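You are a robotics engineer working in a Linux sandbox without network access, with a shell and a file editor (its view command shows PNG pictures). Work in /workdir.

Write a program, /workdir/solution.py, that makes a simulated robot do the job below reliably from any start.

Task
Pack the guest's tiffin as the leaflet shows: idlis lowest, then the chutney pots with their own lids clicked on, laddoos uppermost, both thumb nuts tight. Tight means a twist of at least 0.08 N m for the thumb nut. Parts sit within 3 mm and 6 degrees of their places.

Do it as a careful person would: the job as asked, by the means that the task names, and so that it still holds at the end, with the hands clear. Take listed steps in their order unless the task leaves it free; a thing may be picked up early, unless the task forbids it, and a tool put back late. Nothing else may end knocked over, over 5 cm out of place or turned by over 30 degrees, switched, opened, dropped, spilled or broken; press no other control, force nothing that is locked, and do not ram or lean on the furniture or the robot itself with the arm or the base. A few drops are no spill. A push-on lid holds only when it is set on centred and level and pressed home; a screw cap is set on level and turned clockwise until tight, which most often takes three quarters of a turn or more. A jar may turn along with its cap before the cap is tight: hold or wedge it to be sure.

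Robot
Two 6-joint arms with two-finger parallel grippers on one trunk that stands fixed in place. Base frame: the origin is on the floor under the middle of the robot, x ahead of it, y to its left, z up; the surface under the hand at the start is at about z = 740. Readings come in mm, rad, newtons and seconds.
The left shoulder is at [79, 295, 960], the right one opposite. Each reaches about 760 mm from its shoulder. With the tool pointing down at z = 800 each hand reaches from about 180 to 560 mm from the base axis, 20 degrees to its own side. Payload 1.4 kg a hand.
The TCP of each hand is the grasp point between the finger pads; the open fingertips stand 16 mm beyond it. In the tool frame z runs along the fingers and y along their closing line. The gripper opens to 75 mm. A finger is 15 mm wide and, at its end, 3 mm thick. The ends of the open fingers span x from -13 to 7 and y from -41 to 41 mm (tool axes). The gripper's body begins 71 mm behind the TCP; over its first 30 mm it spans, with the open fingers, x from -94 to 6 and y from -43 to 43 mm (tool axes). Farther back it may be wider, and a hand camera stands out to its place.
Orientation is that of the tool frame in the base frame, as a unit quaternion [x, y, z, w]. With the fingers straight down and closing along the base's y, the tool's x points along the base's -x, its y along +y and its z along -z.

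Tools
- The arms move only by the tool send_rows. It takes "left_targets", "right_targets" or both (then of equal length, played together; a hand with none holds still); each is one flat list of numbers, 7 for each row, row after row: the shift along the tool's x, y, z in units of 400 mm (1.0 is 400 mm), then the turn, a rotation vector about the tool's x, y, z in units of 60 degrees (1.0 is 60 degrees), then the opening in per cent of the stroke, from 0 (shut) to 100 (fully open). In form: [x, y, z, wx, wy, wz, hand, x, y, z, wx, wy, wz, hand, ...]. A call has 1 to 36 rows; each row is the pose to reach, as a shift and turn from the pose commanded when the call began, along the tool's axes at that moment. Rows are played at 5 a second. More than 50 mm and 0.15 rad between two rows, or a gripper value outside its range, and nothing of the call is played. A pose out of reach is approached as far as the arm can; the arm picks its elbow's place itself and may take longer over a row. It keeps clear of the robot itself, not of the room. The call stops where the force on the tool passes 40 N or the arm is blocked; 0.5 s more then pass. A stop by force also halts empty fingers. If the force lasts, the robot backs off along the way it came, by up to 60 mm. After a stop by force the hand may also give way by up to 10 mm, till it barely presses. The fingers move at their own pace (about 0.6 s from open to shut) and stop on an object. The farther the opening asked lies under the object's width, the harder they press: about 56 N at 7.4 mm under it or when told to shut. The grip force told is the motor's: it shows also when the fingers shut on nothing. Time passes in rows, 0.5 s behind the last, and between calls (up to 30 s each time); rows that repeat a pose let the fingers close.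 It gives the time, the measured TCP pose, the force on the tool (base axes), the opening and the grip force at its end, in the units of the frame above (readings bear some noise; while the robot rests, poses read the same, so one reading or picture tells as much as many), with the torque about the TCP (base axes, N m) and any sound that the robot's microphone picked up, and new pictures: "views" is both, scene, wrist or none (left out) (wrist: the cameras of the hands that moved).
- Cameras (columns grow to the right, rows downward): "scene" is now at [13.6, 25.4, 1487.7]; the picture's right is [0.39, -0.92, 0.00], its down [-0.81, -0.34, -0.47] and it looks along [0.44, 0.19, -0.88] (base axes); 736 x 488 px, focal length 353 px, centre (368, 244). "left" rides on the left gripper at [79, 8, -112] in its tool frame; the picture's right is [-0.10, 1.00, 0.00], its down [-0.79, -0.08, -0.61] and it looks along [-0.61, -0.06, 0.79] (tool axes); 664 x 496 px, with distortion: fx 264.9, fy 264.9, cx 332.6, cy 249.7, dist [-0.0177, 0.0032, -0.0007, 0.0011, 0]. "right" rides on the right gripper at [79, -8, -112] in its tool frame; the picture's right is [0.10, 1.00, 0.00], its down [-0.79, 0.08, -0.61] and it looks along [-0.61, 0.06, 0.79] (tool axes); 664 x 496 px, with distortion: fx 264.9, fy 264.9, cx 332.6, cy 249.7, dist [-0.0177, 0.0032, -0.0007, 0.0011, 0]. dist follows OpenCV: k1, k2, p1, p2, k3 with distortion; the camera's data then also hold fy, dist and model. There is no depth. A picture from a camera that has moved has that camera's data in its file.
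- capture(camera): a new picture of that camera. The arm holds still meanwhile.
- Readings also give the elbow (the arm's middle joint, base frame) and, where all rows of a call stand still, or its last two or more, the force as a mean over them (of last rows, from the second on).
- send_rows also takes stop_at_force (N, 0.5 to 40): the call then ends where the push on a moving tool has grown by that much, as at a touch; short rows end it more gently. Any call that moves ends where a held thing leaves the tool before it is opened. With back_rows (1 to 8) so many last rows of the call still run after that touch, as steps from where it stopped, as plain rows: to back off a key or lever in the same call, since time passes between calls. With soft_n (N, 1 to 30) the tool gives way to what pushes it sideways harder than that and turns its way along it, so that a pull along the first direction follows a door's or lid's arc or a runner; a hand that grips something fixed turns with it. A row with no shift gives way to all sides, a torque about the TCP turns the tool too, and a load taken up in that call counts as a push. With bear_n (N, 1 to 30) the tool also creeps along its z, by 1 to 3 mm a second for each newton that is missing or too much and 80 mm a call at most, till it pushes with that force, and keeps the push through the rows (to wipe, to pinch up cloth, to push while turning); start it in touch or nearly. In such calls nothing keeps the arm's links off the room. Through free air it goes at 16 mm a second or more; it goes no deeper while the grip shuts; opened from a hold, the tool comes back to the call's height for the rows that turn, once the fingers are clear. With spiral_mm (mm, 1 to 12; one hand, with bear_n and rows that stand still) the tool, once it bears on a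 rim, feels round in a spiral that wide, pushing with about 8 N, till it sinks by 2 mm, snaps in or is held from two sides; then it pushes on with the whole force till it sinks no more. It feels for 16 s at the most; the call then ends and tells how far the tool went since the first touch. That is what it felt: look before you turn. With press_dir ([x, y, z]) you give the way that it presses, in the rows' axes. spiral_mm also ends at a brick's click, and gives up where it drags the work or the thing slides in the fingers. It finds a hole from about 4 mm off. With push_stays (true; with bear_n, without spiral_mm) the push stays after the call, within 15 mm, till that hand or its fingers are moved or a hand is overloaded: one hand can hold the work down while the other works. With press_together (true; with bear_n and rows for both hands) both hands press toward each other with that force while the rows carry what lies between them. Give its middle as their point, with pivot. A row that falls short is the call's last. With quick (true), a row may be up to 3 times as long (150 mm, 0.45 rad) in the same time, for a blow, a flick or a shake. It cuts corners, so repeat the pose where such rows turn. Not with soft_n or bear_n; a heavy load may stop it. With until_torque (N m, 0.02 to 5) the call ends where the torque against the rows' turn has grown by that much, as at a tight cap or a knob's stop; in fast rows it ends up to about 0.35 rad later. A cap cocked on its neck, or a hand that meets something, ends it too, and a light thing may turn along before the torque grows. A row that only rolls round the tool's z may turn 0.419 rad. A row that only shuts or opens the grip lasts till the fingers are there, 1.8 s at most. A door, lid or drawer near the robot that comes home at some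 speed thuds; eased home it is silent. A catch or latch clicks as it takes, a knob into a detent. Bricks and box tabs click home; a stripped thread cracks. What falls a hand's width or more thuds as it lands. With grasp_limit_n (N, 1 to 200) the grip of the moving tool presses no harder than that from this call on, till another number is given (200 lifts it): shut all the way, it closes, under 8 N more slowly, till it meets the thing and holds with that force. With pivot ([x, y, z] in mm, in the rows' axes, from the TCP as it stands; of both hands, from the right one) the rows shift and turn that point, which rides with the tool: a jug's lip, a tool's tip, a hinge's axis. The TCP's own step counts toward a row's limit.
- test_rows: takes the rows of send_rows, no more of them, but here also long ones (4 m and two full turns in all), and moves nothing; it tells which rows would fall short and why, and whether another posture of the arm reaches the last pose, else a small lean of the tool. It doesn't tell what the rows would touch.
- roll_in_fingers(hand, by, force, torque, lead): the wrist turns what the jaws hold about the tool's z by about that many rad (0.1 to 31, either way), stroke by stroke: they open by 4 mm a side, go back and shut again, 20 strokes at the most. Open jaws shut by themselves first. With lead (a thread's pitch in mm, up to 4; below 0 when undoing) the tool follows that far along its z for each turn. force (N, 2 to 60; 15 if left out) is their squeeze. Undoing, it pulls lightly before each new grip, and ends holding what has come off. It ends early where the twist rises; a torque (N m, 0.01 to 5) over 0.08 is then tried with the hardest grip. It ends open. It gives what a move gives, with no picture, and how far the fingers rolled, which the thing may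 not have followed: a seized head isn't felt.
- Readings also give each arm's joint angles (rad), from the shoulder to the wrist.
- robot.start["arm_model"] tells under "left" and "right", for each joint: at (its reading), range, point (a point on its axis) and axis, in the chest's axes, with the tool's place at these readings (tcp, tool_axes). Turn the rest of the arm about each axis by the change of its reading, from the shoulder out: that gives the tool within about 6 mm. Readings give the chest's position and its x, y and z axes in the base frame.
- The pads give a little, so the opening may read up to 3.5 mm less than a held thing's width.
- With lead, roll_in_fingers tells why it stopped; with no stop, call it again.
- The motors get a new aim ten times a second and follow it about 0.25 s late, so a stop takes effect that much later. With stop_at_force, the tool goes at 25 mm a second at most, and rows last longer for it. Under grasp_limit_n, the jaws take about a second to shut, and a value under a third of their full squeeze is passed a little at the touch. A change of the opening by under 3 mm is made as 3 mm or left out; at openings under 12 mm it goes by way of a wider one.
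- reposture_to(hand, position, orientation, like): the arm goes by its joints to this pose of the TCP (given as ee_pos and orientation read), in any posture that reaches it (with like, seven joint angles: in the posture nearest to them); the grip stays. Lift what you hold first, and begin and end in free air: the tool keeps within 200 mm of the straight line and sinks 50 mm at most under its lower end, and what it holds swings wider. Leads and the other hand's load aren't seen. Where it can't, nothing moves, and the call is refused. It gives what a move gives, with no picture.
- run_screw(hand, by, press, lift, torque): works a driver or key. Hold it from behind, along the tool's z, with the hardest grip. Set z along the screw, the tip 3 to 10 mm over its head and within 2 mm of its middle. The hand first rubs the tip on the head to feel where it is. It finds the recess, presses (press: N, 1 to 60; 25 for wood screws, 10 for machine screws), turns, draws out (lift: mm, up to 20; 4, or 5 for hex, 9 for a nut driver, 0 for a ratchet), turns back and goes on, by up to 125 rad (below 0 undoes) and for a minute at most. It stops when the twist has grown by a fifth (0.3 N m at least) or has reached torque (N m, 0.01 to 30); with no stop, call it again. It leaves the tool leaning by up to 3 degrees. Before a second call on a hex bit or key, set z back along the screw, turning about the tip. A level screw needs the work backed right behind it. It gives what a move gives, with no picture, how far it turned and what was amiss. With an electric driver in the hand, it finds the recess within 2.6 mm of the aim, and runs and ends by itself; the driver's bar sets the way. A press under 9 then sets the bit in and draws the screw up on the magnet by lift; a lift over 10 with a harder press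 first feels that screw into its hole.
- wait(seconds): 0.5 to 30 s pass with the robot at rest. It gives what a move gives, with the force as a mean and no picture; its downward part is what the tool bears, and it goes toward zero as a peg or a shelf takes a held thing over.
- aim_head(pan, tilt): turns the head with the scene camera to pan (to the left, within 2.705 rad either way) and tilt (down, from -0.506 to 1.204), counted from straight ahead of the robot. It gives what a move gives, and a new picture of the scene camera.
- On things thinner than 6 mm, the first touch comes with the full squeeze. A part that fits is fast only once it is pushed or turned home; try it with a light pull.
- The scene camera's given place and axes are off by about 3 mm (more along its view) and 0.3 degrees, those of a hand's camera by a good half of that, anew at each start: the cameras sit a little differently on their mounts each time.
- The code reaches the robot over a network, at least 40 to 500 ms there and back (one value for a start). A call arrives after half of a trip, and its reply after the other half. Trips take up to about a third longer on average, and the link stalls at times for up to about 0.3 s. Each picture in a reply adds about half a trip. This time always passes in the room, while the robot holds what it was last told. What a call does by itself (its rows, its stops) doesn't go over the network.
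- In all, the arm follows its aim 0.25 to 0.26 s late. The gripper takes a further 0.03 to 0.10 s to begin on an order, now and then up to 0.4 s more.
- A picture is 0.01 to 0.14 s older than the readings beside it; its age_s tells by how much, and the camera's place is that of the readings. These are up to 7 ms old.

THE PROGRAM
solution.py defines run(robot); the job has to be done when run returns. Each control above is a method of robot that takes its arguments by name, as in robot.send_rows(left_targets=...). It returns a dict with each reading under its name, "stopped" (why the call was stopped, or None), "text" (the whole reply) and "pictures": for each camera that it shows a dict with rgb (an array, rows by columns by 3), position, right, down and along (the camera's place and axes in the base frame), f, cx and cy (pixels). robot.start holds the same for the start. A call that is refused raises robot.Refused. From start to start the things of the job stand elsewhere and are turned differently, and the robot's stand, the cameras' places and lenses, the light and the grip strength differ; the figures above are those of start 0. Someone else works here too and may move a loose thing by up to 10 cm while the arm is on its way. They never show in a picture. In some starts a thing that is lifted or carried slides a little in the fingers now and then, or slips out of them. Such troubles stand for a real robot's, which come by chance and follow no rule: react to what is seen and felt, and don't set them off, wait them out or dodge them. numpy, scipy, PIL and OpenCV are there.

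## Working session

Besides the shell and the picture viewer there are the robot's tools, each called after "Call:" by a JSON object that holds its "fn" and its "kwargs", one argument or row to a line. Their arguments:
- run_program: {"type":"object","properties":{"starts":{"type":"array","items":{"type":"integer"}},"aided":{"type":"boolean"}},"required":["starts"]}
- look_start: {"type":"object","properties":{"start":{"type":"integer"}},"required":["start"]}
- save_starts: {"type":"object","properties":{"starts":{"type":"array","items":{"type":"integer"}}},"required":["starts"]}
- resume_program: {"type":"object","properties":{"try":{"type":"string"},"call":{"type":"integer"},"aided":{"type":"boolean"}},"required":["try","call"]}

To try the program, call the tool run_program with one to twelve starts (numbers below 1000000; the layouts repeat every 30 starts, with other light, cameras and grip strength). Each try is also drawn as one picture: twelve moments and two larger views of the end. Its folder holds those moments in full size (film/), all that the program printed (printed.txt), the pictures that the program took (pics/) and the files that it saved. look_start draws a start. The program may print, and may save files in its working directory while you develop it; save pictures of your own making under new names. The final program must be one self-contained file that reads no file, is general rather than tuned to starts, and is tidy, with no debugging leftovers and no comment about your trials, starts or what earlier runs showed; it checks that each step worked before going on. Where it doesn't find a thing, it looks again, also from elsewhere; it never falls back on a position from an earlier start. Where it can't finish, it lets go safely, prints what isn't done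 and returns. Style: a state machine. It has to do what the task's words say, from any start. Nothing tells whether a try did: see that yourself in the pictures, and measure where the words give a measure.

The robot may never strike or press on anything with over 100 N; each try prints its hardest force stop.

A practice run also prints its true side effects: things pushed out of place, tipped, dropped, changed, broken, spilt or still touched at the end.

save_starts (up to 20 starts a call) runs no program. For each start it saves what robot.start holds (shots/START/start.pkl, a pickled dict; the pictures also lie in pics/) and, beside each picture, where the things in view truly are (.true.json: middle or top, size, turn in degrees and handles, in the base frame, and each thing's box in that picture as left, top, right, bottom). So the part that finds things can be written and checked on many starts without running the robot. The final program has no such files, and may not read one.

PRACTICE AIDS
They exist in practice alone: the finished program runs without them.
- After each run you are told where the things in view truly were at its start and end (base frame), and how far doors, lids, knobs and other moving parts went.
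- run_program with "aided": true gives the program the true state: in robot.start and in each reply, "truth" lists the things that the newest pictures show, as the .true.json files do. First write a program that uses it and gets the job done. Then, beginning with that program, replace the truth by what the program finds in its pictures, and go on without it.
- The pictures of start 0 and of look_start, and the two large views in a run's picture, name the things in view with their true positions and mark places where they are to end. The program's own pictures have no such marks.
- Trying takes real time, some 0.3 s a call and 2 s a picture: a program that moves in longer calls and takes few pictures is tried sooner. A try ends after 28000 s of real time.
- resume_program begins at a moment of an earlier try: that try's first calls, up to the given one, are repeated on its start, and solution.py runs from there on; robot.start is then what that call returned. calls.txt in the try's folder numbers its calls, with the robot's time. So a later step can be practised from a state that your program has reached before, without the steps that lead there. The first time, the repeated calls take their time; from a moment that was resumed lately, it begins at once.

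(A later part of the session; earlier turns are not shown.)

```bash
cd /workdir && cat src/05_belief.py src/06_world.py
```

```text
# ------------------------------------------------------------------ estimation

class Belief:
    """A Kalman filter's joint covariance.  The estimates themselves live in their owners."""

    def __init__(self):
        self.P = np.zeros((0, 0))
        self.owners = []

    def enrol(self, owner, sigmas):
        start = len(self.P)
        owner.slot = slice(start, start + len(sigmas))
        self.P = np.pad(self.P, (0, len(sigmas)))
        self.owners.append(owner)
        self.loosen(owner, sigmas)

    def loosen(self, owner, sigmas):
        self.P[owner.slot, owner.slot] += np.diag(np.square(sigmas))

    def fade(self, owner, kept, sigmas):
        """Keeps only a share of what is known about an error that wanders."""
        self.P[owner.slot] *= kept
        self.P[:, owner.slot] *= kept
        self.loosen(owner, np.sqrt(1 - kept ** 2) * np.asarray(sigmas))

    def redefine(self, owner, slopes):
        """Makes an owner's error the given linear function of all errors."""
        self.P[owner.slot] = slopes @ self.P
        self.P[:, owner.slot] = self.P @ slopes.T

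    def surprises(self, measures):
        """For each measure (slopes, misfit), how badly it agrees with the belief and all the others."""
        H, misfit = np.vstack([m[0] for m in measures]), np.concatenate([m[1] for m in measures])
        weight = np.linalg.inv(H @ self.P @ H.T + np.eye(len(H)))
        pull, ends = weight @ misfit, np.cumsum([0] + [len(m[1]) for m in measures])
        return [pull[a:b] @ np.linalg.solve(weight[a:b, a:b], pull[a:b]) for a, b in zip(ends, ends[1:])]

    def update(self, measure):
        """Takes in a measurement of unit noise; measure() gives its slopes and misfit as things stand."""
        taken = np.zeros(len(self.P))
        for _ in range(3):
            H, misfit = measure()
            gain = np.linalg.solve(H @ self.P @ H.T + np.eye(len(H)), H @ self.P).T
            step = gain @ (misfit + H @ taken) - taken
            for owner in self.owners:
                owner.correct(step[owner.slot])
            taken += step
            if np.abs(step).max() < 0.5:
                break
        self.P -= gain @ H @ self.P
        self.P = (self.P + self.P.T) / 2


def spread(tilt, yaw, side, height):
    """Standard deviations of a twist, from degrees and mm."""
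    return np.array([tilt * DEG, tilt * DEG, yaw * DEG, side, side, height])


class Body:
    """A rigid body whose pose on its parent (or in the room) is uncertain."""

    def __init__(self, belief, parent, local, sigmas):
        self.belief, self.parent, self.local = belief, parent, local
        belief.enrol(self, sigmas)

    def correct(self, step):
        self.local = nudged(self.local, step)

    def pose(self):
        return self.local if self.parent is None else self.parent.pose() @ self.local

    def slopes(self):
        """How this body's twist in the room depends on all errors."""
        if self.parent is None:
            J, axes = np.zeros((6, len(self.belief.P))), np.eye(6)
        else:
            above = self.parent.pose()
            J, axes = lever(above[:3, :3] @ self.local[:3, 3]) @ self.parent.slopes(), in_axes(above)
        J[:, self.slot] += axes
        return J

    def seen_from(self, other):
        """This body's pose in the axes of another, and the slopes of that."""
        mine = self.pose()
        if other is None:
            return mine, self.slopes()
        theirs = other.pose()
        J = self.slopes() - lever(mine[:3, 3] - theirs[:3, 3]) @ other.slopes()
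        return inverse(theirs) @ mine, in_axes(theirs).T @ J

    def doubt(self, other=None):
        """Standard deviations of this body's twist in the axes of another."""
        J = self.seen_from(other)[1]
        return np.sqrt(np.sum(J @ self.belief.P * J, axis=1))

    def pass_to(self, parent, sigmas):
        """Rides on another parent from now on; the change may have shifted it."""
        self.local, J = self.seen_from(parent)
        self.parent = parent
        self.belief.redefine(self, J)
        self.belief.loosen(self, sigmas)

    def reset(self, parent, local, sigmas):
        self.parent, self.local = parent, local
        self.belief.fade(self, 0.0, sigmas)

    def loosen(self, sigmas, pivot):
        """Allows for a turn about a point (parent's axes), and for a shift."""
        root = lever(self.local[:3, 3] - pivot) * sigmas
        self.belief.P[self.slot, self.slot] += root @ root.T


class Linkage:
    """Tells where an arm's tool truly is: its joints are off their zeros, sag and have play.

    The errors are six joint offsets, the sag of three joints, the swivel's play, and the base's lean and shift.
    """

    PLAY = 0.12 * DEG
    WRIST_LEVER = 250.0     # the readings make up for most of the way that the wrist strays
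    USUAL = np.r_[np.array([0, 0, 0, 0, 0, 0, 0.38, 0.95, 0, 0.1, 0, -0.7]) * DEG, 0, 0, 1]
    SIGMAS = np.r_[np.array([0.35, 0.4, 0.4, 2.8, 2.1, 2.4, 0.12, 0.3, 0.4, 0.03, 0.2, 0.4]) * DEG, 3.5, 4.0, 2.0]

    def __init__(self, belief, chain):
        self.belief, self.chain = belief, chain
        self.errors = self.USUAL
        self.q, self.reading, self.flank, self.memo = chain.at, chain.tool, 0.0, None
        belief.enrol(self, self.SIGMAS)

    def correct(self, step):
        self.errors, self.memo = self.errors + step, None

    def read(self, q, reading):
        swing = self.chain.angles(reading)[0] - self.chain.angles(self.reading)[0]
        self.flank = np.clip(self.flank - swing / self.PLAY, -1, 1)
        self.q, self.reading, self.memo = q, reading, None

    def bent(self, q, reading):
        """The true pose for a reading, and how its twist depends on the errors."""
        nominal, points, axes = self.chain.frames(q)
        loads = np.sum(np.cross(carry(nominal, GRIPPER_MIDDLE) - points, -UP) * axes, axis=1) / 300
        at_joints, at_base = np.zeros((2, 6, len(self.errors)))
        at_joints[:, :10] = np.c_[np.eye(6), np.diag(loads)[:, [1, 3, 4]], np.eye(6)[0] * self.flank]
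        at_base[[0, 1, 3, 4, 5], 10:] = np.eye(5)
        at_joints[0, 4], at_base[3, 3] = 0.28, self.WRIST_LEVER
        true, points, axes = self.chain.frames(q + at_joints @ self.errors)
        true, base = true @ inverse(nominal) @ reading, pose(np.eye(3), self.chain.base)
        turning = np.c_[axes, np.cross(axes, true[:3, 3] - points)].T
        J = turning @ at_joints + lever(true[:3, 3] - self.chain.base) @ at_base
        return nudged(base, at_base @ self.errors) @ inverse(base) @ true, J

    def postures(self, poses):
        """For any array of true poses, the joint angles as they truly are and as they will read."""
        moved = np.array(poses)
        moved[..., :3, 3] -= self.errors[12:] + [self.WRIST_LEVER * self.errors[3], 0, 0]
        return np.array([self.chain.solve(poses), self.chain.solve(moved) - self.errors[:6]])

    def straying(self, poses):
        """How far the elbow is off its reading there; this grows as the arm stretches out."""
        true, read = self.postures(poses)[..., 2]
        return np.nan_to_num(true - read, nan=0.4)

    def reading_for(self, true):
        """What the arm must read for its tool to be truly at this pose."""
        reading = true
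        for _ in range(3):
            q = self.chain.solve(reading)
            if np.isnan(q).any():
                break
            reading = reading @ inverse(self.bent(q, reading)[0]) @ true
        return reading

    def pose(self):
        self.memo = self.memo or self.bent(self.q, self.reading)
        return self.memo[0]

    def slopes(self):
        self.pose()
        J = np.zeros((6, len(self.belief.P)))
        J[:, self.slot] = self.memo[1]
        return J


# ------------------------------------------------------------------ the table and what is on it

LYING = spread(0.1, 10, 15, 0.2)
WANDER = spread(0.09, 0.09, 0.35, 0.35)
SLIDING = spread(5, 5, 3, 3) * [1, 1, 1, 1, 0.3, 1]
TRUSTED, SURE, AT_ODDS = 0.55, 0.75, 30.0


class Thing(Body):
    def __init__(self, belief, kind):
        super().__init__(belief, None, np.eye(4), LYING)
        self.kind = kind
        self.exposed = 0.0      # share of its outline that the last picture should have shown
        self.doubted = False    # it was not seen where it should have been
        self.pinch = None       # where it is held, tool axes
        self.failed_grasps = []
        self.turns = 0.0        # of a nut on its thread

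    @property
    def held(self):
        return self.parent is not None and not isinstance(self.parent, Thing)

    @property
    def loose(self):
        return self.parent is None

    def jolt(self, share=1.0):
        """Allows for this thing's having been bumped, or having slid in the fingers."""
        if self.held:
            self.loosen(share * (SLIDING if self.kind.skin is None else SLIDING * [0.3, 0.5, 0, 1, 1, 1]), self.pinch)
        elif self.loose:
            self.belief.loosen(self, share * spread(0, 5, 8, 0))
        else:
            guided = self.parent.kind is not TIN
            self.belief.loosen(self, share * (spread(0, 0.3, 0.3, 0) if guided else spread(0, 0, 3, 0)))
            self.parent.jolt(share if guided else 0.5 * share)

    def put_on(self, base):
        """Takes it that this thing was let go on another, or on the table, and may have settled."""
        placed = self.pose()
        if base is None:
            floor = TRAY_Z if self.kind.food and placed[2, 3] > (TABLE_Z + TRAY_Z) / 2 else TABLE_Z
            return self.reset(None, pose(rot_z(yaw_of(placed)), [*placed[:2, 3], floor]), spread(0.1, 3, 3, 0.2))
        if base.kind is TIN:
            x, y, _ = carry(inverse(base.pose()), placed[:3, 3])
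            return self.reset(base, pose(np.eye(3), [x, y, TIN_FLOOR]), spread(0.2, 0, 2.0, 0.4))
        self.pass_to(base, spread(2, 1.5, 1.5, 1.5) if self.kind.skin is None else spread(0.5, 0, 2.0, 1.0))
        if self.kind.skin is not None:
            self.local = pose(np.eye(3), self.local[:3, 3])

    def align_with(self, place):
        """Of a part's two like ends, calls that one its first which points the way of `place`."""
        if self.local[:3, 0] @ place[:3, 0] < 0:
            self.local = self.local @ pose(rot_z(np.pi), np.zeros(3))

    def seat(self, place):
        """Takes it that the rods hold this thing right at its place."""
        self.reset(self.parent, place, spread(0.15, 0.4, 0.4, 0.4))

    def hides(self, eye, points):
        """Which of these points (base frame) this thing covers for an eye above them."""
        back = inverse(self.pose())
        points, rays = carry(back, points), carry(back, eye) - carry(back, points)
        rays /= norm(rays)[:, None]
        z, climb = points[:, 2], rays[:, 2]
        hidden = np.zeros(len(points), bool)
        for x, bore, radius, low, high, rounding in self.kind.drums:
            start, flat = points[:, :2] - [x, 0], rays[:, :2]
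            a, b = np.sum(flat * flat, axis=1) + 1e-9, np.sum(start * flat, axis=1)
            room = b * b - a * (np.sum(start * start, axis=1) - (radius + 0.7 - 0.15 * rounding) ** 2)
            near, far = ((-b + sign * np.sqrt(np.maximum(room, 0))) / a for sign in (-1, 1))
            entry = np.where((norm(start) < bore) & (z > low), far, np.maximum(near, 4))
            hidden |= (room > 0) & (far > 4) & (z + entry * climb < high - 0.2 * rounding) & (z + far * climb > low)
        return hidden


def opened(mask, size):
    """What remains of a region of the plan when all that is narrower than `size` is taken away."""
    return cv2.morphologyEx(mask.astype(np.uint8), cv2.MORPH_OPEN, square(size)) > 0


def distance_to(mask):
    """The distance from a region of the plan, negative within it."""
    outside, inside = (cv2.distanceTransform(m.astype(np.uint8), cv2.DIST_L2, 5) for m in (~mask, mask))
    return np.clip(CELL * (outside - inside), -200, 200)


def hull_of(xy):
    mask = np.zeros(PLAN.shape[:2], np.uint8)
    if len(xy):
        cv2.fillConvexPoly(mask, cv2.convexHull(np.round(cells(xy)).astype(np.int32)), 1)
    return mask > 0


class Room:
    """The fixed things on and around the table, as the head sees them.

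    Large pale things (walls, leaflets) count as tall and may lean away; others count as low.
    """

    def __init__(self):
        self.bare, self.green, self.pale = np.zeros((3, *PLAN.shape[:2]), bool)
        self.tall, self.low, self.tray = np.full((3, *PLAN.shape[:2]), 200, np.float32)
        self.front, self.eye = PLAN[0, 0, 0], None

    def take_in(self, picture, lens):
        colours, shown = plan_view(picture, lens, TABLE_Z + 5)
        self.bare |= shown & (likeness(colours, "table") > 0.5) & (colours.mean(axis=2) > 40)
        self.green |= shown & (likeness(colours, "tray") > 0.5)
        self.pale |= shown & (colours[..., 2] > 1.07 * colours[..., 0]) & (colours.mean(axis=2) > 60)
        self.eye = lens[:3, 3]

    def work_out(self, things):
        """Makes the maps of distances, leaving out what the known things hide."""
        for thing in things:
            for solid in [solid for solid in thing.kind.drums if solid[2] > ROD_RADIUS]:
                points = carry(thing.pose(), skin_of([solid], 8.0))
                shadow = self.eye + (points - self.eye) * (self.eye[2] - TABLE_Z) / (self.eye[2] - points[:, 2:])
                self.bare |= hull_of(np.vstack([points, shadow])[:, :2])
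        _, labels, stats, _ = cv2.connectedComponentsWithStats(opened(self.green, 8).astype(np.uint8))
        tray = hull_of(PLAN[(labels > 0) & (stats[labels, cv2.CC_STAT_AREA] * CELL ** 2 > 8000)])
        solid = ~opened(self.bare, 22) & (distance_to(tray) > 12)
        share = (~solid).mean(axis=1)
        first = np.argmax(share > 0.6 * share.max())
        solid[:first + 8] = opened(solid, 60)[first + 8]
        solid = opened(solid, 20)
        tall = opened(solid & ~opened(~self.pale, 70), 110)
        self.front = PLAN[first, 0, 0]
        self.tall, self.low, self.tray = distance_to(tall), distance_to(solid), distance_to(tray)

    def gaps(self, points):
        """How far points are from the robot's stand, from the fixed things and from the tray's rim."""
        x, y, z = points.T
        height, at = z - TABLE_Z, cells(points[:, :2])
        return np.minimum.reduce([np.maximum(x - 150, z - 925), x - 90,
                                  sample(self.tall, cells(np.c_[x - 0.6 * height, y])) + 8,
                                  np.maximum(sample(self.low, at) + 0.3 * height, height - 110),
                                  np.maximum(np.abs(sample(self.tray, at) + 4) - 4, height - 10)])

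    def free(self, points):
        """How far within the bare table these places lie, or within the tray if they are at its height."""
        at = cells(points[..., :2])
        table = np.minimum.reduce([points[..., 0] - self.front, sample(self.low, at), sample(self.tray, at)])
        return np.where(points[..., 2] > TABLE_Z + 2, -sample(self.tray, at) - 6, table)
< truncated lines 328-331 >
... little is known of a camera's axes to look for each thing by itself."""
    return norm(camera.doubt()[:3]) > 1.2 * DEG


class World:
    """All that is known of the things, and the means to learn more from a picture."""

    def __init__(self):
        self.belief = Belief()
        self.things = []
        self.missing = [Thing(self.belief, kind) for kind in KINDS for _ in range(kind.count)]
        self.room = Room()

    def of_kind(self, kind):
        return [thing for thing in self.things if thing.kind is kind]

    def tiffin(self):
        """The frame and the flat parts on it, lowest first."""
        parts = [thing for thing in self.things if thing.kind.skin is None and isinstance(thing.parent, Thing)]
        return self.of_kind(FRAME) + sorted(parts, key=lambda part: part.local[2, 3])

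    def lose(self, thing):
        self.things.remove(thing)
        self.missing.append(thing)
        thing.reset(None, thing.pose(), LYING)

    def join(self, pot, cap):
        """From now on a pot and its lid are one thing."""
        self.things.remove(cap)
        pot.kind, pot.local = CLOSED[pot.kind], shifted(pot.local, cap.local[:3, 3] * [1, 1, 0])
        pot.put_on(pot.parent)

    def measure(self, camera, body, sighting):
        placed, J = body.seen_from(camera)
        return sighting.root @ J, sighting.pull - sighting.root @ twist_between(sighting.placed, placed)

    def take_in(self, camera, pairs):
        """Updates the belief with pairs of a body and its sighting."""
        def measure():
            slopes, misfits = zip(*(self.measure(camera, *pair) for pair in pairs))
            return np.vstack(slopes), np.concatenate(misfits)
        if pairs:
            self.belief.update(measure)

    def in_plain_view(self, camera, kind, placed, things):
        """A test for points (camera axes) of a part at this pose: that none of these things covers them."""
        lens = camera.pose()
        way = placed[:3, 3] - lens[:3, 3]
        between = [other for other in things if norm(np.cross(other.pose()[:3, 3] - lens[:3, 3], way)) / norm(way)
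                   < other.kind.radius + kind.radius + other.kind.height + kind.height]

        def visible(points):
            points = carry(lens, points)
            return ~np.any([np.zeros(len(points), bool)] + [other.hides(lens[:3, 3], points) for other in between], axis=0)
        return visible

    def uncovered(self, camera, thing):
        others = [other for other in self.things if other is not thing or thing.kind.skin is None]
        return self.in_plain_view(camera, thing.kind, thing.pose(), others)

    def slack(self, camera, thing):
        """A thing's pose in a camera's axes, and generously how far it may be off."""
        placed, J = thing.seen_from(camera)
        root = in_axes(inverse(camera.pose())) * spread(0.3, 0.5, 1.0, 1.0)
        return placed, 2 * J @ self.belief.P @ J.T + root @ root.T

    def orient(self, picture, camera):
        """Finds how a camera that is not yet calibrated looks at the known things."""
        contours = []
        for thing in self.things:
            placed = thing.seen_from(camera)[0]
            if 60 < placed[2, 3] and norm(placed[:3, 3]) < 520:
                points, _, normals, seen = in_view(picture, thing.kind, placed, None)
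                some = slice(None, None, 1 + len(points) // 24)
                if seen > 0.5:
                    contours.append((thing.kind.colour, carry(placed, points[some]), normals[some]))
        if contours:
            J = in_axes(camera.pose()).T @ camera.slopes()
            return seek(picture, contours, np.zeros(3), 1.5 * J @ self.belief.P @ J.T, 700)
        return np.zeros(6)

    def tin_around(self, thing):
        for tin in self.of_kind(TIN) if thing.kind.skin is not None else []:
            x, y, z = carry(inverse(tin.pose()), thing.pose()[:3, 3])
            if np.hypot(x, y) < TIN_RADIUS and 0 < z < TIN_TOP:
                return tin

    def mirrored(self, camera, thing):
        """Whether a thing is seen against the inside of a tin's wall, whose reflections falsify its outline."""
        way = camera.pose()[:3, 3] - thing.pose()[:3, 3]
        return self.tin_around(thing) and (thing.held or way[2] < 0.8 * norm(way))

    def glancing(self, camera, thing):
        """Whether a thing is seen at too flat an angle for its distance to be sure of it."""
        way = camera.pose()[:3, 3] - carry(thing.pose(), thing.kind.face * UP)
        return not thing.held and unit(way)[2] < min(norm(way) / 700, 0.5)

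    def recognise(self, picture, thing, placed, slack, visible, least):
        looks = thing.kind.in_shade if self.tin_around(thing) else thing.kind
        sighting = fit(picture, HELD_TIN if thing.held and looks is TIN else looks, placed, slack, visible)
        if sighting and sighting.support > least and sighting.seen > 0.25 and sighting.ends > 0.42:
            if sighting.fill > 0.25 or sighting.support > 0.9 or not thing.loose:
                return sighting

    def follow(self, picture, camera):
        """Refines all things that a picture shows; gives the sightings that agree with each other."""
        lost_bearings = adrift(camera)
        turned_by = nudged(np.eye(4), self.orient(picture, camera)) if lost_bearings else np.eye(4)
        found = {}
        for thing in self.things:
            placed, slack = self.slack(camera, thing)
            if lost_bearings:
                placed, slack = turned_by @ placed, np.diag(spread(1.5, 1.5, 5, 5) ** 2)
            visible = None if lost_bearings else self.uncovered(camera, thing)
            edge_on = thing.kind.skin is None and self.glancing(camera, thing)
            unseen = placed[2, 3] < 40 or edge_on or self.mirrored(camera, thing)
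            thing.exposed = 0.0 if unseen else in_view(picture, thing.kind, placed, visible)[3]
            if thing.exposed > 0.2 and (sighting := self.recognise(picture, thing, placed, slack, visible, TRUSTED)):
                found[thing] = sighting
        while found:
            surprises = self.belief.surprises([self.measure(camera, *pair) for pair in found.items()])
            if max(surprises) < AT_ODDS:
                break
            del found[list(found)[np.argmax(surprises)]]
        if lost_bearings and len(found) < max(3, sum(thing.exposed > 0.7 for thing in self.things) / 2):
            return {}
        self.take_in(camera, list(found.items()))
        self.account_for_rest(picture, camera, found)
        return found

    def account_for_rest(self, picture, camera, found):
        """Adds what is found a little off its place, and doubts what should have shown and does not."""
        tiffin = self.tiffin()
        for thing in sorted(set(self.things) - set(found), key=lambda thing: -thing.exposed * thing.kind.radius):
            ends = [found[part].ends for part in tiffin if part in found]
            pinned = (thing in tiffin or thing.kind is NUT and thing.parent in tiffin) and max(ends, default=0) > 0.75
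            if thing.exposed < 0.35 or pinned or (self.tin_around(thing) and not ends):
                continue
            if self.glancing(camera, thing):
                thing.exposed = 0.0
            elif sighting := self.trace(picture, camera, thing):
                found[thing] = sighting
            elif thing.kind.skin is not None and hinted(picture, thing.kind, thing.seen_from(camera)[0]):
                thing.exposed = 0.0
        for group in [tiffin] + [[thing] for thing in self.things if thing not in tiffin]:
            seen = set(group) & set(found)
            if seen or any(thing.exposed > 0.7 for thing in group):
                group[0].doubted = not seen

    def trace(self, picture, camera, thing):
        """Looks for a thing a little way off its place."""
        calm = self.belief.P.copy()
        thing.jolt()
        sighting = self.recognise(picture, thing, *self.slack(camera, thing), self.uncovered(camera, thing), SURE)
        if sighting and sighting.seen > 0.35 and self.belief.surprises([self.measure(camera, thing, sighting)])[0] < AT_ODDS:
            self.take_in(camera, [(thing, sighting)])
            return sighting
        self.belief.P = calm

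    def discover(self, picture, camera, wanted, least=SURE):
        """Looks all over a picture for things that are missing or are not where they were."""
        lens, wanted, found = camera.pose(), list(wanted), {}
        root = in_axes(inverse(lens)) * spread(0.4, 8, 5, 3)

        def lying_at(placed):
            return [thing for thing in self.things if not thing.held and footprint(thing.kind, thing.pose(), placed[:2, 3], 5)]

        tiffin = self.tiffin()
        if len(tiffin) > 1 and tiffin[0] in wanted:
            wanted.remove(tiffin[0])
            found.update(self.relocate(picture, camera))
        others = [thing for thing in self.things if thing not in wanted]
        sightings = []
        for kind in dict.fromkeys(thing.kind for thing in wanted):
            for placed in candidates(picture, lens, kind, kind.floor):
                if not set(lying_at(placed)) & set(others) and lies_free(picture, kind, inverse(lens) @ placed) > 0.4:
                    sightings.append(fit(picture, kind, inverse(lens) @ placed, root @ root.T,
                                         self.in_plain_view(camera, kind, placed, others)))
        for sighting in sorted(filter(None, sightings), key=lambda s: -merit(picture, s)):
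            placed = lens @ sighting.placed
            placed = pose(rot_z(yaw_of(placed)), [*placed[:2, 3], floor_under(picture, sighting)])
            ways = {thing: 150.0 if thing in self.missing else norm(thing.pose()[:3, 3] - placed[:3, 3])
                    for thing in wanted if thing.kind is sighting.kind}
            thing = min(ways, key=ways.get, default=None)
            if not thing or ways[thing] > 230 or merit(picture, sighting) < least or not set(lying_at(placed)) <= set(wanted):
                continue
            for other in lying_at(placed):
                self.lose(other)
            if thing in self.missing:
                self.missing.remove(thing)
                self.things.append(thing)
            wanted.remove(thing)
            thing.reset(None, placed, LYING)
            thing.doubted, found[thing] = False, sighting
            self.take_in(camera, [(thing, sighting)])
        return found

    def relocate(self, picture, camera):
        """Looks all over a picture for the tiffin, which shows best by its uppermost tin or its lid."""
        frame, *_, top = [part for part in self.tiffin() if part.kind is not HANDLE]
        was, rest = frame.local, [thing.pose()[:2, 3] for thing in self.of_kind(top.kind) if thing.loose]
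        for placed in candidates(picture, camera.pose(), top.kind, top.pose()[2, 3]):
            if norm(placed[:2, 3] - was[:2, 3]) < 130 and all(norm(placed[:2, 3] - at) > 80 for at in rest):
                frame.local = pose(rot_z(wrap(yaw_of(placed) - yaw_of(was), np.pi)) @ was[:3, :3], [*placed[:2, 3], was[2, 3]])
                if sighting := self.trace(picture, camera, top):
                    frame.doubted = False
                    return {top: sighting}
                frame.local = was
        return {}

    def rummage(self, picture, camera, tin):
        """Looks for missing things on the floor of a tin."""
        found = {}
        for thing in [thing for thing in self.missing if thing.kind.skin is not None]:
            taken = [other.pose()[:3, 3] for other in self.things if other.parent is tin]
            for spot in [np.zeros(3), *arc(0, 0, 24, spacing=18)[:, :3]]:
                thing.reset(tin, pose(np.eye(3), spot + TIN_FLOOR * UP), spread(0.5, 0, 6, 1))
                sighting = self.recognise(picture, thing, *self.slack(camera, thing), self.uncovered(camera, thing), SURE)
                if sighting and sighting.seen > 0.5 and all(norm(carry(camera.pose(), sighting.placed[:3, 3]) - at) > 28 for at in taken):
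                    self.missing.remove(thing)
                    self.things.append(thing)
                    self.take_in(camera, [(thing, sighting)])
                    thing.doubted, found[thing] = False, sighting
                    break
        return found

    def unaccounted(self):
        return self.missing + [thing for thing in self.things if thing.doubted and thing.loose]


class Hand:
    """The estimate of where one gripper and its camera truly are."""

    def __init__(self, world, start, side):
        self.world, self.side = world, side
        self.chain = Chain(start, side)
        self.linkage = Linkage(world.belief, self.chain)
        self.tool = Body(world.belief, self.linkage, np.eye(4), WANDER)
        mount = inverse(self.chain.tool) @ Picture(start["pictures"][side], np.ones(3)).given
        self.camera = Body(world.belief, self.tool, mount, spread(0.2, 0.2, 1.6, 1.6))
        self.width, self.whites = STROKE, []

    @property
    def calibrated(self):
        return not adrift(self.camera)

    def read(self, reply):
        reading = pose(Rotation.from_quat(reply[self.side + "_orientation"]).as_matrix(), reply[self.side + "_ee_pos"])
        moved = twist_between(self.linkage.reading, reading)
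        way = norm(moved[3:]) + 200 * norm(moved[:3])
        self.width = reply[self.side + "_width"]
        if way > 0.6:
            self.linkage.read(np.array(reply[self.side + "_joint angles"])[Chain.MOVING], reading)
            kept = 0.93 * np.exp(-way / 200)
            self.tool.local = blend(np.eye(4), self.tool.local, kept)
            stretched = 1 + min(self.linkage.straying(self.linkage.pose()) / 0.13, 3) ** 2
            self.world.belief.fade(self.tool, kept, WANDER * np.repeat([1, stretched], 3))

    def picture(self, reply):
        """The hand camera's picture; its first pictures, from high above, tell the table's colour."""
        if len(self.whites) < 5:
            self.whites.append(Picture(reply["pictures"][self.side]).white)
        picture = Picture(reply["pictures"][self.side], np.median(self.whites, axis=0))
        picture.hide_hand(inverse(self.camera.local), self.width)
        return picture

    def find_fingers(self, picture):
        """Learns how the camera sits from the outline of the fully open fingers."""
        sighting = fit(picture, FINGERS, inverse(self.camera.local), np.diag(spread(0.2, 0.2, 2, 2) ** 2))
        if sighting and sighting.support > 0.7:
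            self.world.take_in(self.camera, [(self.tool, sighting)])


class Head:
    def __init__(self, world):
        self.world = world
        self.neck = Body(world.belief, None, np.eye(4), np.zeros(6))
        self.camera = Body(world.belief, self.neck, np.eye(4), spread(0.3, 0.3, 2.5, 4.0))

    def picture(self, reply):
        picture = Picture(reply["pictures"]["scene"])
        self.neck.reset(None, picture.given, spread(0.05, 0.05, 0.5, 0.5))
        return picture
```

```bash
cd /workdir && cat src/08_arm.py; cat dev/hooks.py dev/x6.py dev/mk.sh dev/harness.py
```

```text
# ------------------------------------------------------------------ moving

class Setback(Exception):
    """A step did not go as planned."""


class Arm(Hand):
    """Moves one hand to true poses, and keeps the estimate up to date while it does."""

    MOST_ROWS = 36
    STRAY_PACE = 0.014      # rad a row: the readings cannot follow a faster change of the elbow's error
    USUAL_LAG = spread(0.4, 0.4, 2.0, 2.2)
    STIFFNESS = np.array([80, 80, 80, 10, 10, 10]) * 1e3    # of the joints, N mm per rad

    def __init__(self, robot, world, side):
        super().__init__(world, robot.start, side)
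        self.robot, self.reply = robot, robot.start
        self.command = self.chain.tool
        self.opening = STROKE
        self.load = None
        self.parked = False

    def pose(self):
        return self.tool.pose()

    def take(self, reply):
        self.reply = reply
        self.read(reply)
        if reply["stopped"] or "out of reach" in reply["text"]:
            self.command = self.linkage.reading
        return reply

    def play(self, commands, opening=None, **options):
        """Sends commanded poses as rows, up to the first stop."""
        self.parked = False
        self.opening = self.opening if opening is None else float(np.clip(opening, 0, STROKE))
        path = [self.command]
        for command in commands:
            twist = twist_between(path[-1], command)
            count = int(max(norm(twist[3:]) / 45, norm(twist[:3]) / 0.14)) + 1
            path += [blend(path[-1], command, (k + 1) / count) for k in range(count)]
        for first in range(1, len(path), self.MOST_ROWS):
            rows, origin = [], inverse(self.command)
            for self.command in path[first:first + self.MOST_ROWS]:
                step = origin @ self.command
                rows += [*step[:3, 3] / 400, *rotvec(step[:3, :3]) / (60 * DEG), 100 * self.opening / STROKE]
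            reply = self.take(self.robot.send_rows(**{self.side + "_targets": [float(v) for v in rows]}, **options))
            if reply["stopped"]:
                break
        return self.reply

    def reading_for(self, true):
        return self.linkage.reading_for(true @ inverse(self.tool.local))

    def lag(self):
        """How far the command is ahead of the tool, beyond what the load calls for."""
        return twist_between(self.burdened(self.linkage.reading), self.command)

    def travel(self, legs, stride=28.0, lead=np.zeros(6), **options):
        """Follows legs of true poses, easing in and out of each, with the command ahead by the twist `lead`."""
        commands = []
        for leg in legs:
            steps = np.array([twist_between(a, b) for a, b in itertools.pairwise(leg)])
            way = np.r_[0, np.cumsum(np.max([norm(steps[:, 3:]), 300 * norm(steps[:, :3]),
                                             stride * np.abs(np.diff(self.linkage.straying(leg))) / self.STRAY_PACE], axis=0))]
            if way[-1] < 0.5:
                continue
            count = int(way[-1] / stride + 2.5)
            speeds = np.minimum(np.minimum(np.arange(count), np.arange(count)[::-1]) + 1, 3)
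            for station in np.interp(np.cumsum(speeds) / speeds.sum() * way[-1], way, np.arange(len(leg))):
                index = min(int(station), len(leg) - 2)
                true = nudged(leg[index], steps[index] * (station - index))
                commands.append(nudged(self.burdened(self.reading_for(true)), lead))
        return self.play(commands + commands[-1:], **options) if commands else self.reply

    def slide(self, goal, stride=6.0, **options):
        """Goes straight and slowly to a pose nearby."""
        lead = np.clip(0.5 * self.lag(), -self.USUAL_LAG, self.USUAL_LAG)
        lead[5] = np.clip(goal[2, 3] - self.pose()[2, 3], -self.USUAL_LAG[5], self.USUAL_LAG[5])
        return self.travel([straight(self.pose(), goal, 10.0)], stride, lead, **options)

    def miss(self, goal, marks):
        """How far points on the tool lie from where they would at the goal, sideways counting most."""
        return norm((carry(self.pose(), marks) - carry(goal, marks)) * [1, 1, 0.5]).max()

    def settle(self, goal, marks, tolerance=0.5, tries=5):
        """Works off the lag of the soft joints, unless something holds the hand back."""
        for _ in range(tries):
            if self.miss(goal, marks) < tolerance or self.lag()[3:] @ unit(goal[:3, 3] - self.pose()[:3, 3]) > 9:
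                break
            twist = 0.7 * twist_between(self.pose(), goal)
            twist *= min(1.0, 6.0 / max(norm(twist[3:]), 100 * norm(twist[:3])))
            self.play([nudged(self.command, twist * share) for share in (0.5, 1.0, 1.0)])
        return self.miss(goal, marks)

    def jiggle(self, radius):
        """Circles the load, bearing down a little, so that it drops into what it has caught on."""
        middle = shifted(self.command, -1.5 * UP)
        self.play([shifted(middle, radius * heading(a * DEG)) for a in range(0, 361, 30)] + [middle, middle])

    def shape(self):
        return Shape(self, max(self.width, self.opening), self.load)

    def go(self, goal):
        """Goes to a pose by a way that is clear of everything."""
        legs = plan_route(self, Clutter(self.world), self.pose(), goal, self.shape())
        if legs is None:
            raise Setback("no clear way for the %s hand" % self.side)
        if self.travel(legs)["stopped"]:
            raise Setback("the %s hand was stopped: %s" % (self.side, self.reply["stopped"]))

    def set_fingers(self, opening, force=200, rows=2):
        return self.play([self.command] * rows, opening, grasp_limit_n=force)

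    def bearing(self, start, force, point):
        """The command that makes the soft joints bear down on a point of the tool where `start` holds them."""
        q = self.chain.solve(start)
        if np.isnan(q).any():
            return start
        _, points, axes = self.chain.frames(q)
        moments = np.sum(np.cross(carry(start, point) - points, -force * UP) * axes, axis=1)
        return self.chain.forward(q + moments / self.STIFFNESS)

    def burdened(self, command, share=1.0):
        """The same for holding up the load."""
        if self.load is None:
            return command
        return self.bearing(command, -share * GRIPS[self.load.kind].weight, self.load.local[:3, 3])

    def look(self, least=SURE):
        """Takes a picture and learns from it; gives the things that it shows."""
        picture = self.picture(self.play([self.command], views="wrist"))
        found = self.world.follow(picture, self.camera)
        if self.calibrated:
            found.update(self.world.discover(picture, self.camera, self.world.unaccounted(), least))
        for tin in [thing for thing in found if thing.kind is TIN and isinstance(thing.parent, Thing)]:
            found.update(self.world.rummage(picture, self.camera, tin))
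        return found

    def inspect(self, thing):
        """Looks down on a thing from close above, if need be from three sides; tells whether it was seen."""
        tried = []
        while len(tried) < 3:
            view = plan_view_of(self, Clutter(self.world), carry(thing.pose(), thing.kind.height * UP), tried)
            if view is not None:
                self.go(view)
            if thing in self.look():
                return True
            tried.append(self.pose())
        return False

    def rise(self):
        """Goes straight up until the hand and its load are clear of all around them."""
        clutter, shape = Clutter(self.world), self.shape()
        ways = np.array([shifted(self.pose(), height * UP) for height in range(20, 220, 20)])
        ways = ways[np.cumprod(np.isfinite(strain(self, ways[None]))) > 0]
        if len(ways):
            self.slide(next((T for T in ways[1:] if clutter.gap_at(T, shape) > 15), ways[-1]), 10)

    def lower_and_open(self):
        """Lets the load go on whatever is under it."""
        self.slide(shifted(self.pose(), (TABLE_Z - self.load.pose()[2, 3]) * UP), stop_at_force=8)
        self.load = None
        self.set_fingers(self.width + 10, rows=3)
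        self.rise()

    def park(self):
        """Goes high up, out of the other arm's way and the head's view."""
        if not self.parked:
            self.go(pose(tool_axes(0, 80 * DEG), self.chain.base * [1, 1, 0] + [330, 0, 1270]))
            self.parked = True


# ---- dev hooks: overlays on each look, truth comparisons, saved states
DEV=dict(robot=None,job=None,tag=''); T0=time.time()
LAYOUTS={0: [457, 213], 1: [508, 150], 2: [467, 232], 3: [435, 156], 4: [458, 129], 5: [468, 86], 6: [480, 104], 7: [468, 173], 8: [478, 124], 9: [564, 114], 10: [527, 169], 11: [475, 99], 12: [475, 140], 13: [398, 170], 14: [460, 140], 15: [444, 85], 16: [415, 172], 17: [524, 80], 18: [377, 207], 19: [460, 124], 20: [474, 154], 21: [491, 67], 22: [487, 2], 23: [552, 132], 24: [375, 240], 25: [425, 240], 26: [503, 164], 27: [505, 156], 28: [534, -5], 29: [488, 124]}
def layout(robot):
    f=[t for t in robot.start.get('truth',[]) if t['name']=='tiffin frame']
    return min(LAYOUTS,key=lambda s:norm(np.array(LAYOUTS[s])-f[0]['centre'][:2])) if f else None
def skip(job,*kinds):
    job.steps[:]=[s for s in job.steps if s.kind not in kinds]
_follow=World.follow
LOOKS={}
def follow(self,picture,camera,*a,**k):
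    import io
    room,self.room=self.room,None; b=io.BytesIO(); _P(b).dump((self,camera,picture.white,DEV.get('width'))); self.room=room; open('raw/%04d.look'%DEV['robot'].n,'wb').write(b.getvalue())
    f=_follow(self,picture,camera,*a,**k); DEV['last']=(picture,camera,f); return f
World.follow=follow
def cmp(th):
    c=carry(th.pose(),[0,0,th.kind.height/2]); T=[t for t in DEV['robot'].truth if th.kind in (NAMES.get(t['name']),CLOSED.get(NAMES.get(t['name'])))]
    if not T: return ''
    t=min(T,key=lambda t:norm(c-t['centre']))
    return '' if norm(c-t['centre'])>30 else ' | truth %s yaw %d tilt %d z %s'%(np.array(t['centre']),t['yaw'],t['tilt'],t['foot_top_z'])
_look=Arm.look
def look(self,*a,**k):
    before=self.load.local if self.load else None; DEV['width']=self.width
    f=_look(self,*a,**k); p,cam,_=DEV['last']; n=self.robot.n
    overlay(p,cam,self.world.things,'o_%04d_%s.jpg'%(n,DEV['tag']),f)
    job=DEV['job']; th=self.load or (job.move.thing if job.move else None); o=''
    if th:
        o=' %s %s %s'%(th.kind.name,'%.2f/%.2f'%(f[th].support,f[th].seen) if th in f else 'UNSEEN',show(th.pose()))+cmp(th)
        if self.load: t=twist_between(before,th.local); o+=' inhand '+str(np.r_[t[:3]/DEG,t[3:]].round(1))
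    d=[t.kind.name for t in self.world.things if t.doubted and t.loose]
    print('  #%d look %d%s'%(n,len(f),o),*(['doubted',d] if d else []))
    return f
Arm.look=look
_settle=Arm.settle
def settle(self,goal,marks,*a,**k):
    m=self.miss(goal,marks); n=self.robot.n; r=_settle(self,goal,marks,*a,**k); print('    settle %.1f -> %.1f (%d)'%(m,r,self.robot.n-n)); return r
Arm.settle=settle
_sf=Arm.set_fingers
def set_fingers(self,opening,*a,**k):
    r=_sf(self,opening,*a,**k); print('    #%d fingers %.1f -> %.1f  F %.1f'%(self.robot.n,opening,self.width,r[self.side+'_grip_force'])); return r
Arm.set_fingers=set_fingers
_astray=Step.astray
def astray(self):
    print('   RESULT' if self is DEV.get('step') else '   mate',self.kind.name,show(self.thing.local),'off',twist_between(self.place,self.thing.local)[3:].round(1)); return _astray(self)
Step.astray=astray
_twist=Worker.twist
def twist(self,nut,poses):
    t,s=_twist(self,nut,poses); print('    stroke %.0f %s turns %.2f z %.1f'%(t/DEG,s,nut.turns,nut.local[2,3]-NUT_SEAT)); return t,s
Worker.twist=twist
_probing=Worker.probing
def probing(self,goal,*p):
    if any(p): print('    probe',p)
    return _probing(self,goal,*p)
Worker.probing=probing
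_attempt=Job.attempt
def attempt(self,state):
    def traced():
        try: return state()
        except Setback: raise
        except Exception: print('Error',traceback.format_exc()); raise
    DEV['step']=self.step.base if self.step and self.step.kind in CAPS else self.step
    return _attempt(self,traced)
Job.attempt=attempt
def dev_run(robot,job,state,stop=lambda job,name:False):
    DEV.update(robot=robot,job=job)
    try:
        while state is not None:
            name=state.__name__; st=job.step; k=job.steps.index(st) if st else 99; DEV['tag']='%d%s'%(k,name); t0=time.process_time()
            if name in ('choose',): save_state(robot,job,DEV['tag'])
            if stop(job,name): break
            print('#%d == %s step %d %s'%(robot.n,name,k,st and st.kind.name))
            state=job.attempt(state)
            if name=='choose' and job.move and state in (job.fetch,job.drag): m=job.move; print('   plan',m.arm.side,m.thing.kind.name,show(m.thing.pose()),'pitch %.0f'%(pitch_of(m.grasp)/DEG),'to',show(m.spot if m.spot is not None else job.step.target()),'%.1fs'%(time.process_time()-t0))
    except Exception:
        print(traceback.format_exc())
    finally:
        robot.save(); print('END clock',robot.log[-1][2].get('clock'),'cpu %.0f'%time.process_time(),'real %.0f'%(time.time()-T0))
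def resume(robot,path):
    robot=Logged(robot); job=load_state(robot,path)
    return robot,job
def run(robot):
    robot=Logged(robot); job=Job(robot); dev_run(robot,job,job.survey)
MAXREC=2
def run(robot):
    robot=Logged(robot); job=Job(robot); count=[0]
    def stop(job,name):
        count[0]+=name=='recover'
        return count[0]>MAXREC or (name=='search' and job.step.setbacks>2)
    dev_run(robot,job,job.survey,stop)
#!/bin/bash
# mk.sh extra...: solution.py = src modules + harness + hooks + extra
cd /workdir; cat src/*.py dev/harness.py dev/hooks.py "$@" > solution.py; python3 -m py_compile solution.py
# ---- dev harness: logging, overlays, saved states
import pickle, copyreg, glob, os, time, traceback
np.set_printoptions(precision=2, suppress=True, linewidth=170)
NAMES={'tiffin frame':FRAME,'tiffin tin':TIN,'tiffin lid':LID,'tiffin handle':HANDLE,'small idli':IDLI,'laddoo':LADDOO,'thumb nut':NUT,'green chutney pot':POTS[0],'red chutney pot':POTS[1],'green pot lid':CAPS[0],'red pot lid':CAPS[1]}
os.makedirs('raw',exist_ok=True)
def keep(rgb,name): cv2.imwrite(name,np.asarray(rgb)); return name
class Logged:
    def __init__(self, robot):
        self._r=robot; self.start=robot.start; self.Refused=robot.Refused; self.log=[('start',{},robot.start)]; self.n=0; self.truth=robot.start.get('truth',[])
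    def __getattr__(self, name):
        f=getattr(self._r,name)
        def call(**kw):
            self.n+=1
            r=f(**kw); self.log.append((name,kw,dict(r,pictures={k:dict(p,rgb=keep(p['rgb'],'raw/%04d_%s.png'%(self.n,k))) for k,p in r.get('pictures',{}).items()})))
            if r.get('pictures') and 'truth' in r: self.truth=r['truth']
            if r.get('stopped'): print('   #%d STOP'%self.n,r['stopped'])
            for line in r['text'].split('\n'):
                if 'sound' in line or 'heard' in line or 'out of reach' in line: print('   #%d'%self.n,line)
            return r
        return call
    def save(self):
        for n,k,r in self.log:
            for p in r.get('pictures',{}).values():
                if isinstance(p['rgb'],np.ndarray): p['rgb']=cv2.imencode('.png',p['rgb'])[1].tobytes()
        pickle.dump(self.log,open('log.pkl','wb'))
def overlay(p,cam,things,name,found={},scale=2):
    im=cv2.resize(np.clip(p.rgb*130/np.percentile(p.rgb,70),0,255).astype(np.uint8),None,fx=scale,fy=scale,interpolation=cv2.INTER_CUBIC)
    for t in things:
        Z=t.seen_from(cam)[0]
        if Z[2,3]<40: continue
        P,uv,n=contour(p,t.kind,Z); uv=uv[p.shows(uv)]
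        if t.kind is FRAME: uv=np.vstack([uv,p.project(carry(Z,both_ends(arc(ROD_X,ROD_TOP,2.2,spacing=1.5))[:,:3]))])
        for a in uv: cv2.circle(im,tuple(((a+.5)*scale*16).astype(int)-8),10,(255,255,0) if t in found else (255,0,0),-1,cv2.LINE_AA,4)
    cv2.imwrite(name,im[:,:,::-1],[cv2.IMWRITE_JPEG_QUALITY,90])
def show(T):
    return '%s yaw %.1f tilt %.1f'%(np.round(T[:3,3],1),yaw_of(T)/DEG,tilt_of(T)/DEG)
class _P(pickle.Pickler):
    def persistent_id(self,o):
        if isinstance(o,Kind): return ('kind',o.name)
        if isinstance(o,Logged): return ('robot',)
        if isinstance(o,type) and globals().get(o.__name__) is o and o.__module__==World.__module__: return ('class',o.__name__)
def save_state(robot,state,tag):
    with open('state_%04d_%s.pkl'%(robot.n,tag),'wb') as f: _P(f).dump(state)
def load_state(robot,path):
    class U(pickle.Unpickler):
        def persistent_load(self,k):
            return robot if k[0]=='robot' else globals()[k[1]] if k[0]=='class' else {q.name:q for q in [*KINDS,*CLOSED.values()]}[k[1]]
    robot.n=int(os.path.basename(path).split('_')[1])
    return U(open(path,'rb')).load()

import builtins
_out=open('out.txt','w',buffering=1)
def print(*a,**k): builtins.print(*a,**k,file=_out)
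```

```bash
cd /workdir && cat dev/relook.py dev/st.py dev/dry30.py dev/dry31.py dev/sm.sh; ls runs | tail -30; sed -n 140,150p src/06_world.py
```

```text
import sys,time,io,pickle; sys.path.insert(0,'/workdir/dev')
from load import *; import load as LD; sol=LD.load(); from sol import *
NAMES={'tiffin frame':FRAME,'tiffin tin':TIN,'tiffin lid':LID,'tiffin handle':HANDLE,'small idli':IDLI,'laddoo':LADDOO,'thumb nut':NUT,'green chutney pot':POTS[0],'red chutney pot':POTS[1]}
class U(pickle.Unpickler):
    def persistent_load(self,k): return None if k[0]=='robot' else getattr(sol,k[1]) if k[0]=='class' else {q.name:q for q in [*KINDS,*CLOSED.values()]}[k[1]]
class Run:
    def __init__(self,run):
        self.run=run; self.L=log(run); self.first=0
        try: self.first=int(open(f'/workdir/runs/{run}/first.txt').read())
        except OSError: pass
    def get(self,n):
        w,cam,white,width=U(open(f'/workdir/runs/{self.run}/raw/{n:04d}.look','rb')).load(); r=self.L[n-self.first][2]; (side,d),=r['pictures'].items()
        p=Picture(d,white)
        if side!='scene': p.hide_hand(inverse(cam.local),r[side+'_width'])
        return w,cam,p,r
def overlay(p,cam,things,found={},scale=2):
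    im=cv2.resize(np.clip(p.rgb*130/np.percentile(p.rgb,70),0,255).astype(np.uint8),None,fx=scale,fy=scale,interpolation=cv2.INTER_CUBIC)
    for t in things:
        Z=t.seen_from(cam)[0]
        if Z[2,3]<40: continue
        P,uv,n=contour(p,t.kind,Z); uv=uv[p.shows(uv)]
        for a in uv: cv2.circle(im,tuple(((a+.5)*scale*16).astype(int)-8),10,(255,255,0) if t in found else (255,0,0),-1,cv2.LINE_AA,4)
    return im
import sys,time,io,pickle,glob; sys.path.insert(0,'/workdir/dev')
from relook import *
def state(run,call): return U(open(glob.glob(f'/workdir/runs/{run}/state_{call:04d}*')[0],'rb')).load()
def show(T): return '%s yaw %.0f tilt %.0f'%(np.round(T[:3,3],1),yaw_of(T)/DEG,tilt_of(T)/DEG)
# plan the whole job from truth for the given layouts
import sys,time; sys.path.insert(0,'/workdir/dev')
from load import *; import load as LD; sol=LD.load(); from sol import *
from truth import things
NAMES={'tiffin frame':FRAME,'tiffin tin':TIN,'tiffin lid':LID,'tiffin handle':HANDLE,'small idli':IDLI,'laddoo':LADDOO,'thumb nut':NUT,'green chutney pot':POTS[0],'red chutney pot':POTS[1],'green pot lid':CAPS[0],'red pot lid':CAPS[1]}
SHORT={'frame':'F','tin':'T','idli':'i','laddoo':'d','lid':'L','handle':'H','thumb nut':'n','green pot':'gp','red pot':'rp','green pot lid':'gc','red pot lid':'rc'}
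class R: pass
def made(s,off=0):
    r=R(); r.start=pickle.load(open(f'/workdir/shots/{s}/start.pkl','rb')); job=Job(r); w=job.world
    for t in things(s):
        k=NAMES.get(t['name']); th=next((m for m in w.missing if m.kind is k),None)
        if th: w.missing.remove(th); w.things.append(th); th.local=pose(rot_z(t['yaw']*DEG),[*t['centre'][:2],k.floor])
    p=job.head.picture(r.start); w.discover(p,job.head.camera,w.missing,0.6) if w.missing else 0
    w.room.take_in(p,job.head.camera.pose()); w.room.bare|=~plan_view(p,job.head.camera.pose(),745)[1]&(PLAN[...,0]>200)&(PLAN[...,0]<640)&(PLAN[...,1]<640); w.room.work_out(w.things)
    for a in job.arms: a.linkage.errors=a.linkage.errors.copy(); a.linkage.errors[3]=off*DEG
    return job
def dry(job):
    import os
    o=[]; t0=time.time()
    for n in range(45):
        st=job.step
        if st is None or (os.environ.get('N') and job.steps.index(st)>int(os.environ['N'])): break
        if not st.done and not job.supply(): o.append('(no %s)'%SHORT[st.kind.name]); job.steps.remove(st); job.steps[:]=[s for s in job.steps if s.base is not st]; job.loose_nuts[:]=[s for s in job.loose_nuts if s is not st]; continue
        try: s=job.choose()
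        except Setback as e: o.append('SETBACK %s'%e); break
        m=job.move
        if s==job.tighten:
            seat=st.target()[:3,3]+(NUT_SEAT-st.place[2,3])*UP
            o.append('s%d'%max(len(plan_stroke(a,Clutter(job.world,[st.thing]),seat)) for a in job.arms)); job.loose_nuts.remove(st); continue
        if s==job.drag: o.append('DRAG-'+SHORT[m.thing.kind.name]); m.thing.local=m.spot; continue
        if s!=job.fetch: continue
        T=m.spot if m.spot is not None else st.target()
        c=Transfer(m.arm,job.world,[m.thing],T).cost
        o.append('%s%s:%s%.0f/%.0f'%('' if m.spot is None else '*' if T[2,3]<742 else '+',SHORT[m.thing.kind.name],m.arm.side[0],pitch_of(m.grasp)/DEG,c)+('@%d,%d,%d'%(*T[:2,3],round(yaw_of(T)/DEG)) if m.thing.kind is FRAME else ''))
        if m.spot is not None or st.base is None: m.thing.local=T
        else: m.thing.parent=st.base.thing; m.thing.local=st.place
        if m.spot is None: st.thing=m.thing; st.done=True
    return ' '.join(o)+' %.0fs'%(time.time()-t0)
if __name__=='__main__':
    for a in sys.argv[1:]:
        s,*off=a.split(':'); print(a,dry(made(int(s),float(off[0]) if off else 0)),flush=True)
# plan the whole job from real survey states
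from st import *
src=open('/workdir/dev/dry30.py').read(); exec(src[src.index('SHORT='):src.index('class R')]); exec(src[src.index('def dry('):src.index("if __name__")])
for run in sys.argv[1:]:
    f=sorted(glob.glob(f'/workdir/runs/{run}/state_*'))[0]
    print(run,dry(U(open(f,'rb')).load()),flush=True)
#!/bin/bash
# compact summary of runs
for r in "$@"; do echo "--- $r"; grep -E "==|Setback|RESULT|STOP|plan|END|Error|heard|Not done|out of reach" /workdir/runs/$r/out.txt | awk '
/== choose/{next} /== (fetch|put_in|check|set_aside)/{n=$1; next}
/   plan/{ $1=""; sub(/ yaw.*pitch/," p"); sub(/ to .*/,""); gsub(/\.[0-9]* /," "); printf "\n%s%s", n, $0; next}
/RESULT/{ sub(/.*tilt/,"t"); printf " -> %s", $0; next}
{printf "\n   %s", $0}' | sed 's/  */ /g'; echo; done
021_start20
021_start21
021_start7
022_start7
023_start0
024_start1
024_start10
024_start14
024_start19
024_start22
024_start23
024_start26
024_start29
025_start0
025_start19
025_start20
025_start22
025_start7
026_start30
026_start31
026_start33
026_start37
026_start40
026_start44
026_start49
026_start50
026_start52
026_start53
026_start56
026_start59
    def free(self, points):
        """How far within the bare table these places lie, or within the tray if they are at its height."""
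        at = cells(points[..., :2])
        table = np.minimum.reduce([points[..., 0] - self.front, sample(self.low, at), sample(self.tray, at)])
        return np.where(points[..., 2] > TABLE_Z + 2, -sample(self.tray, at) - 6, table)


def adrift(camera):
    """Whether too little is known of a camera's axes to look for each thing by itself."""
    return norm(camera.doubt()[:3]) > 1.2 * DEG
```

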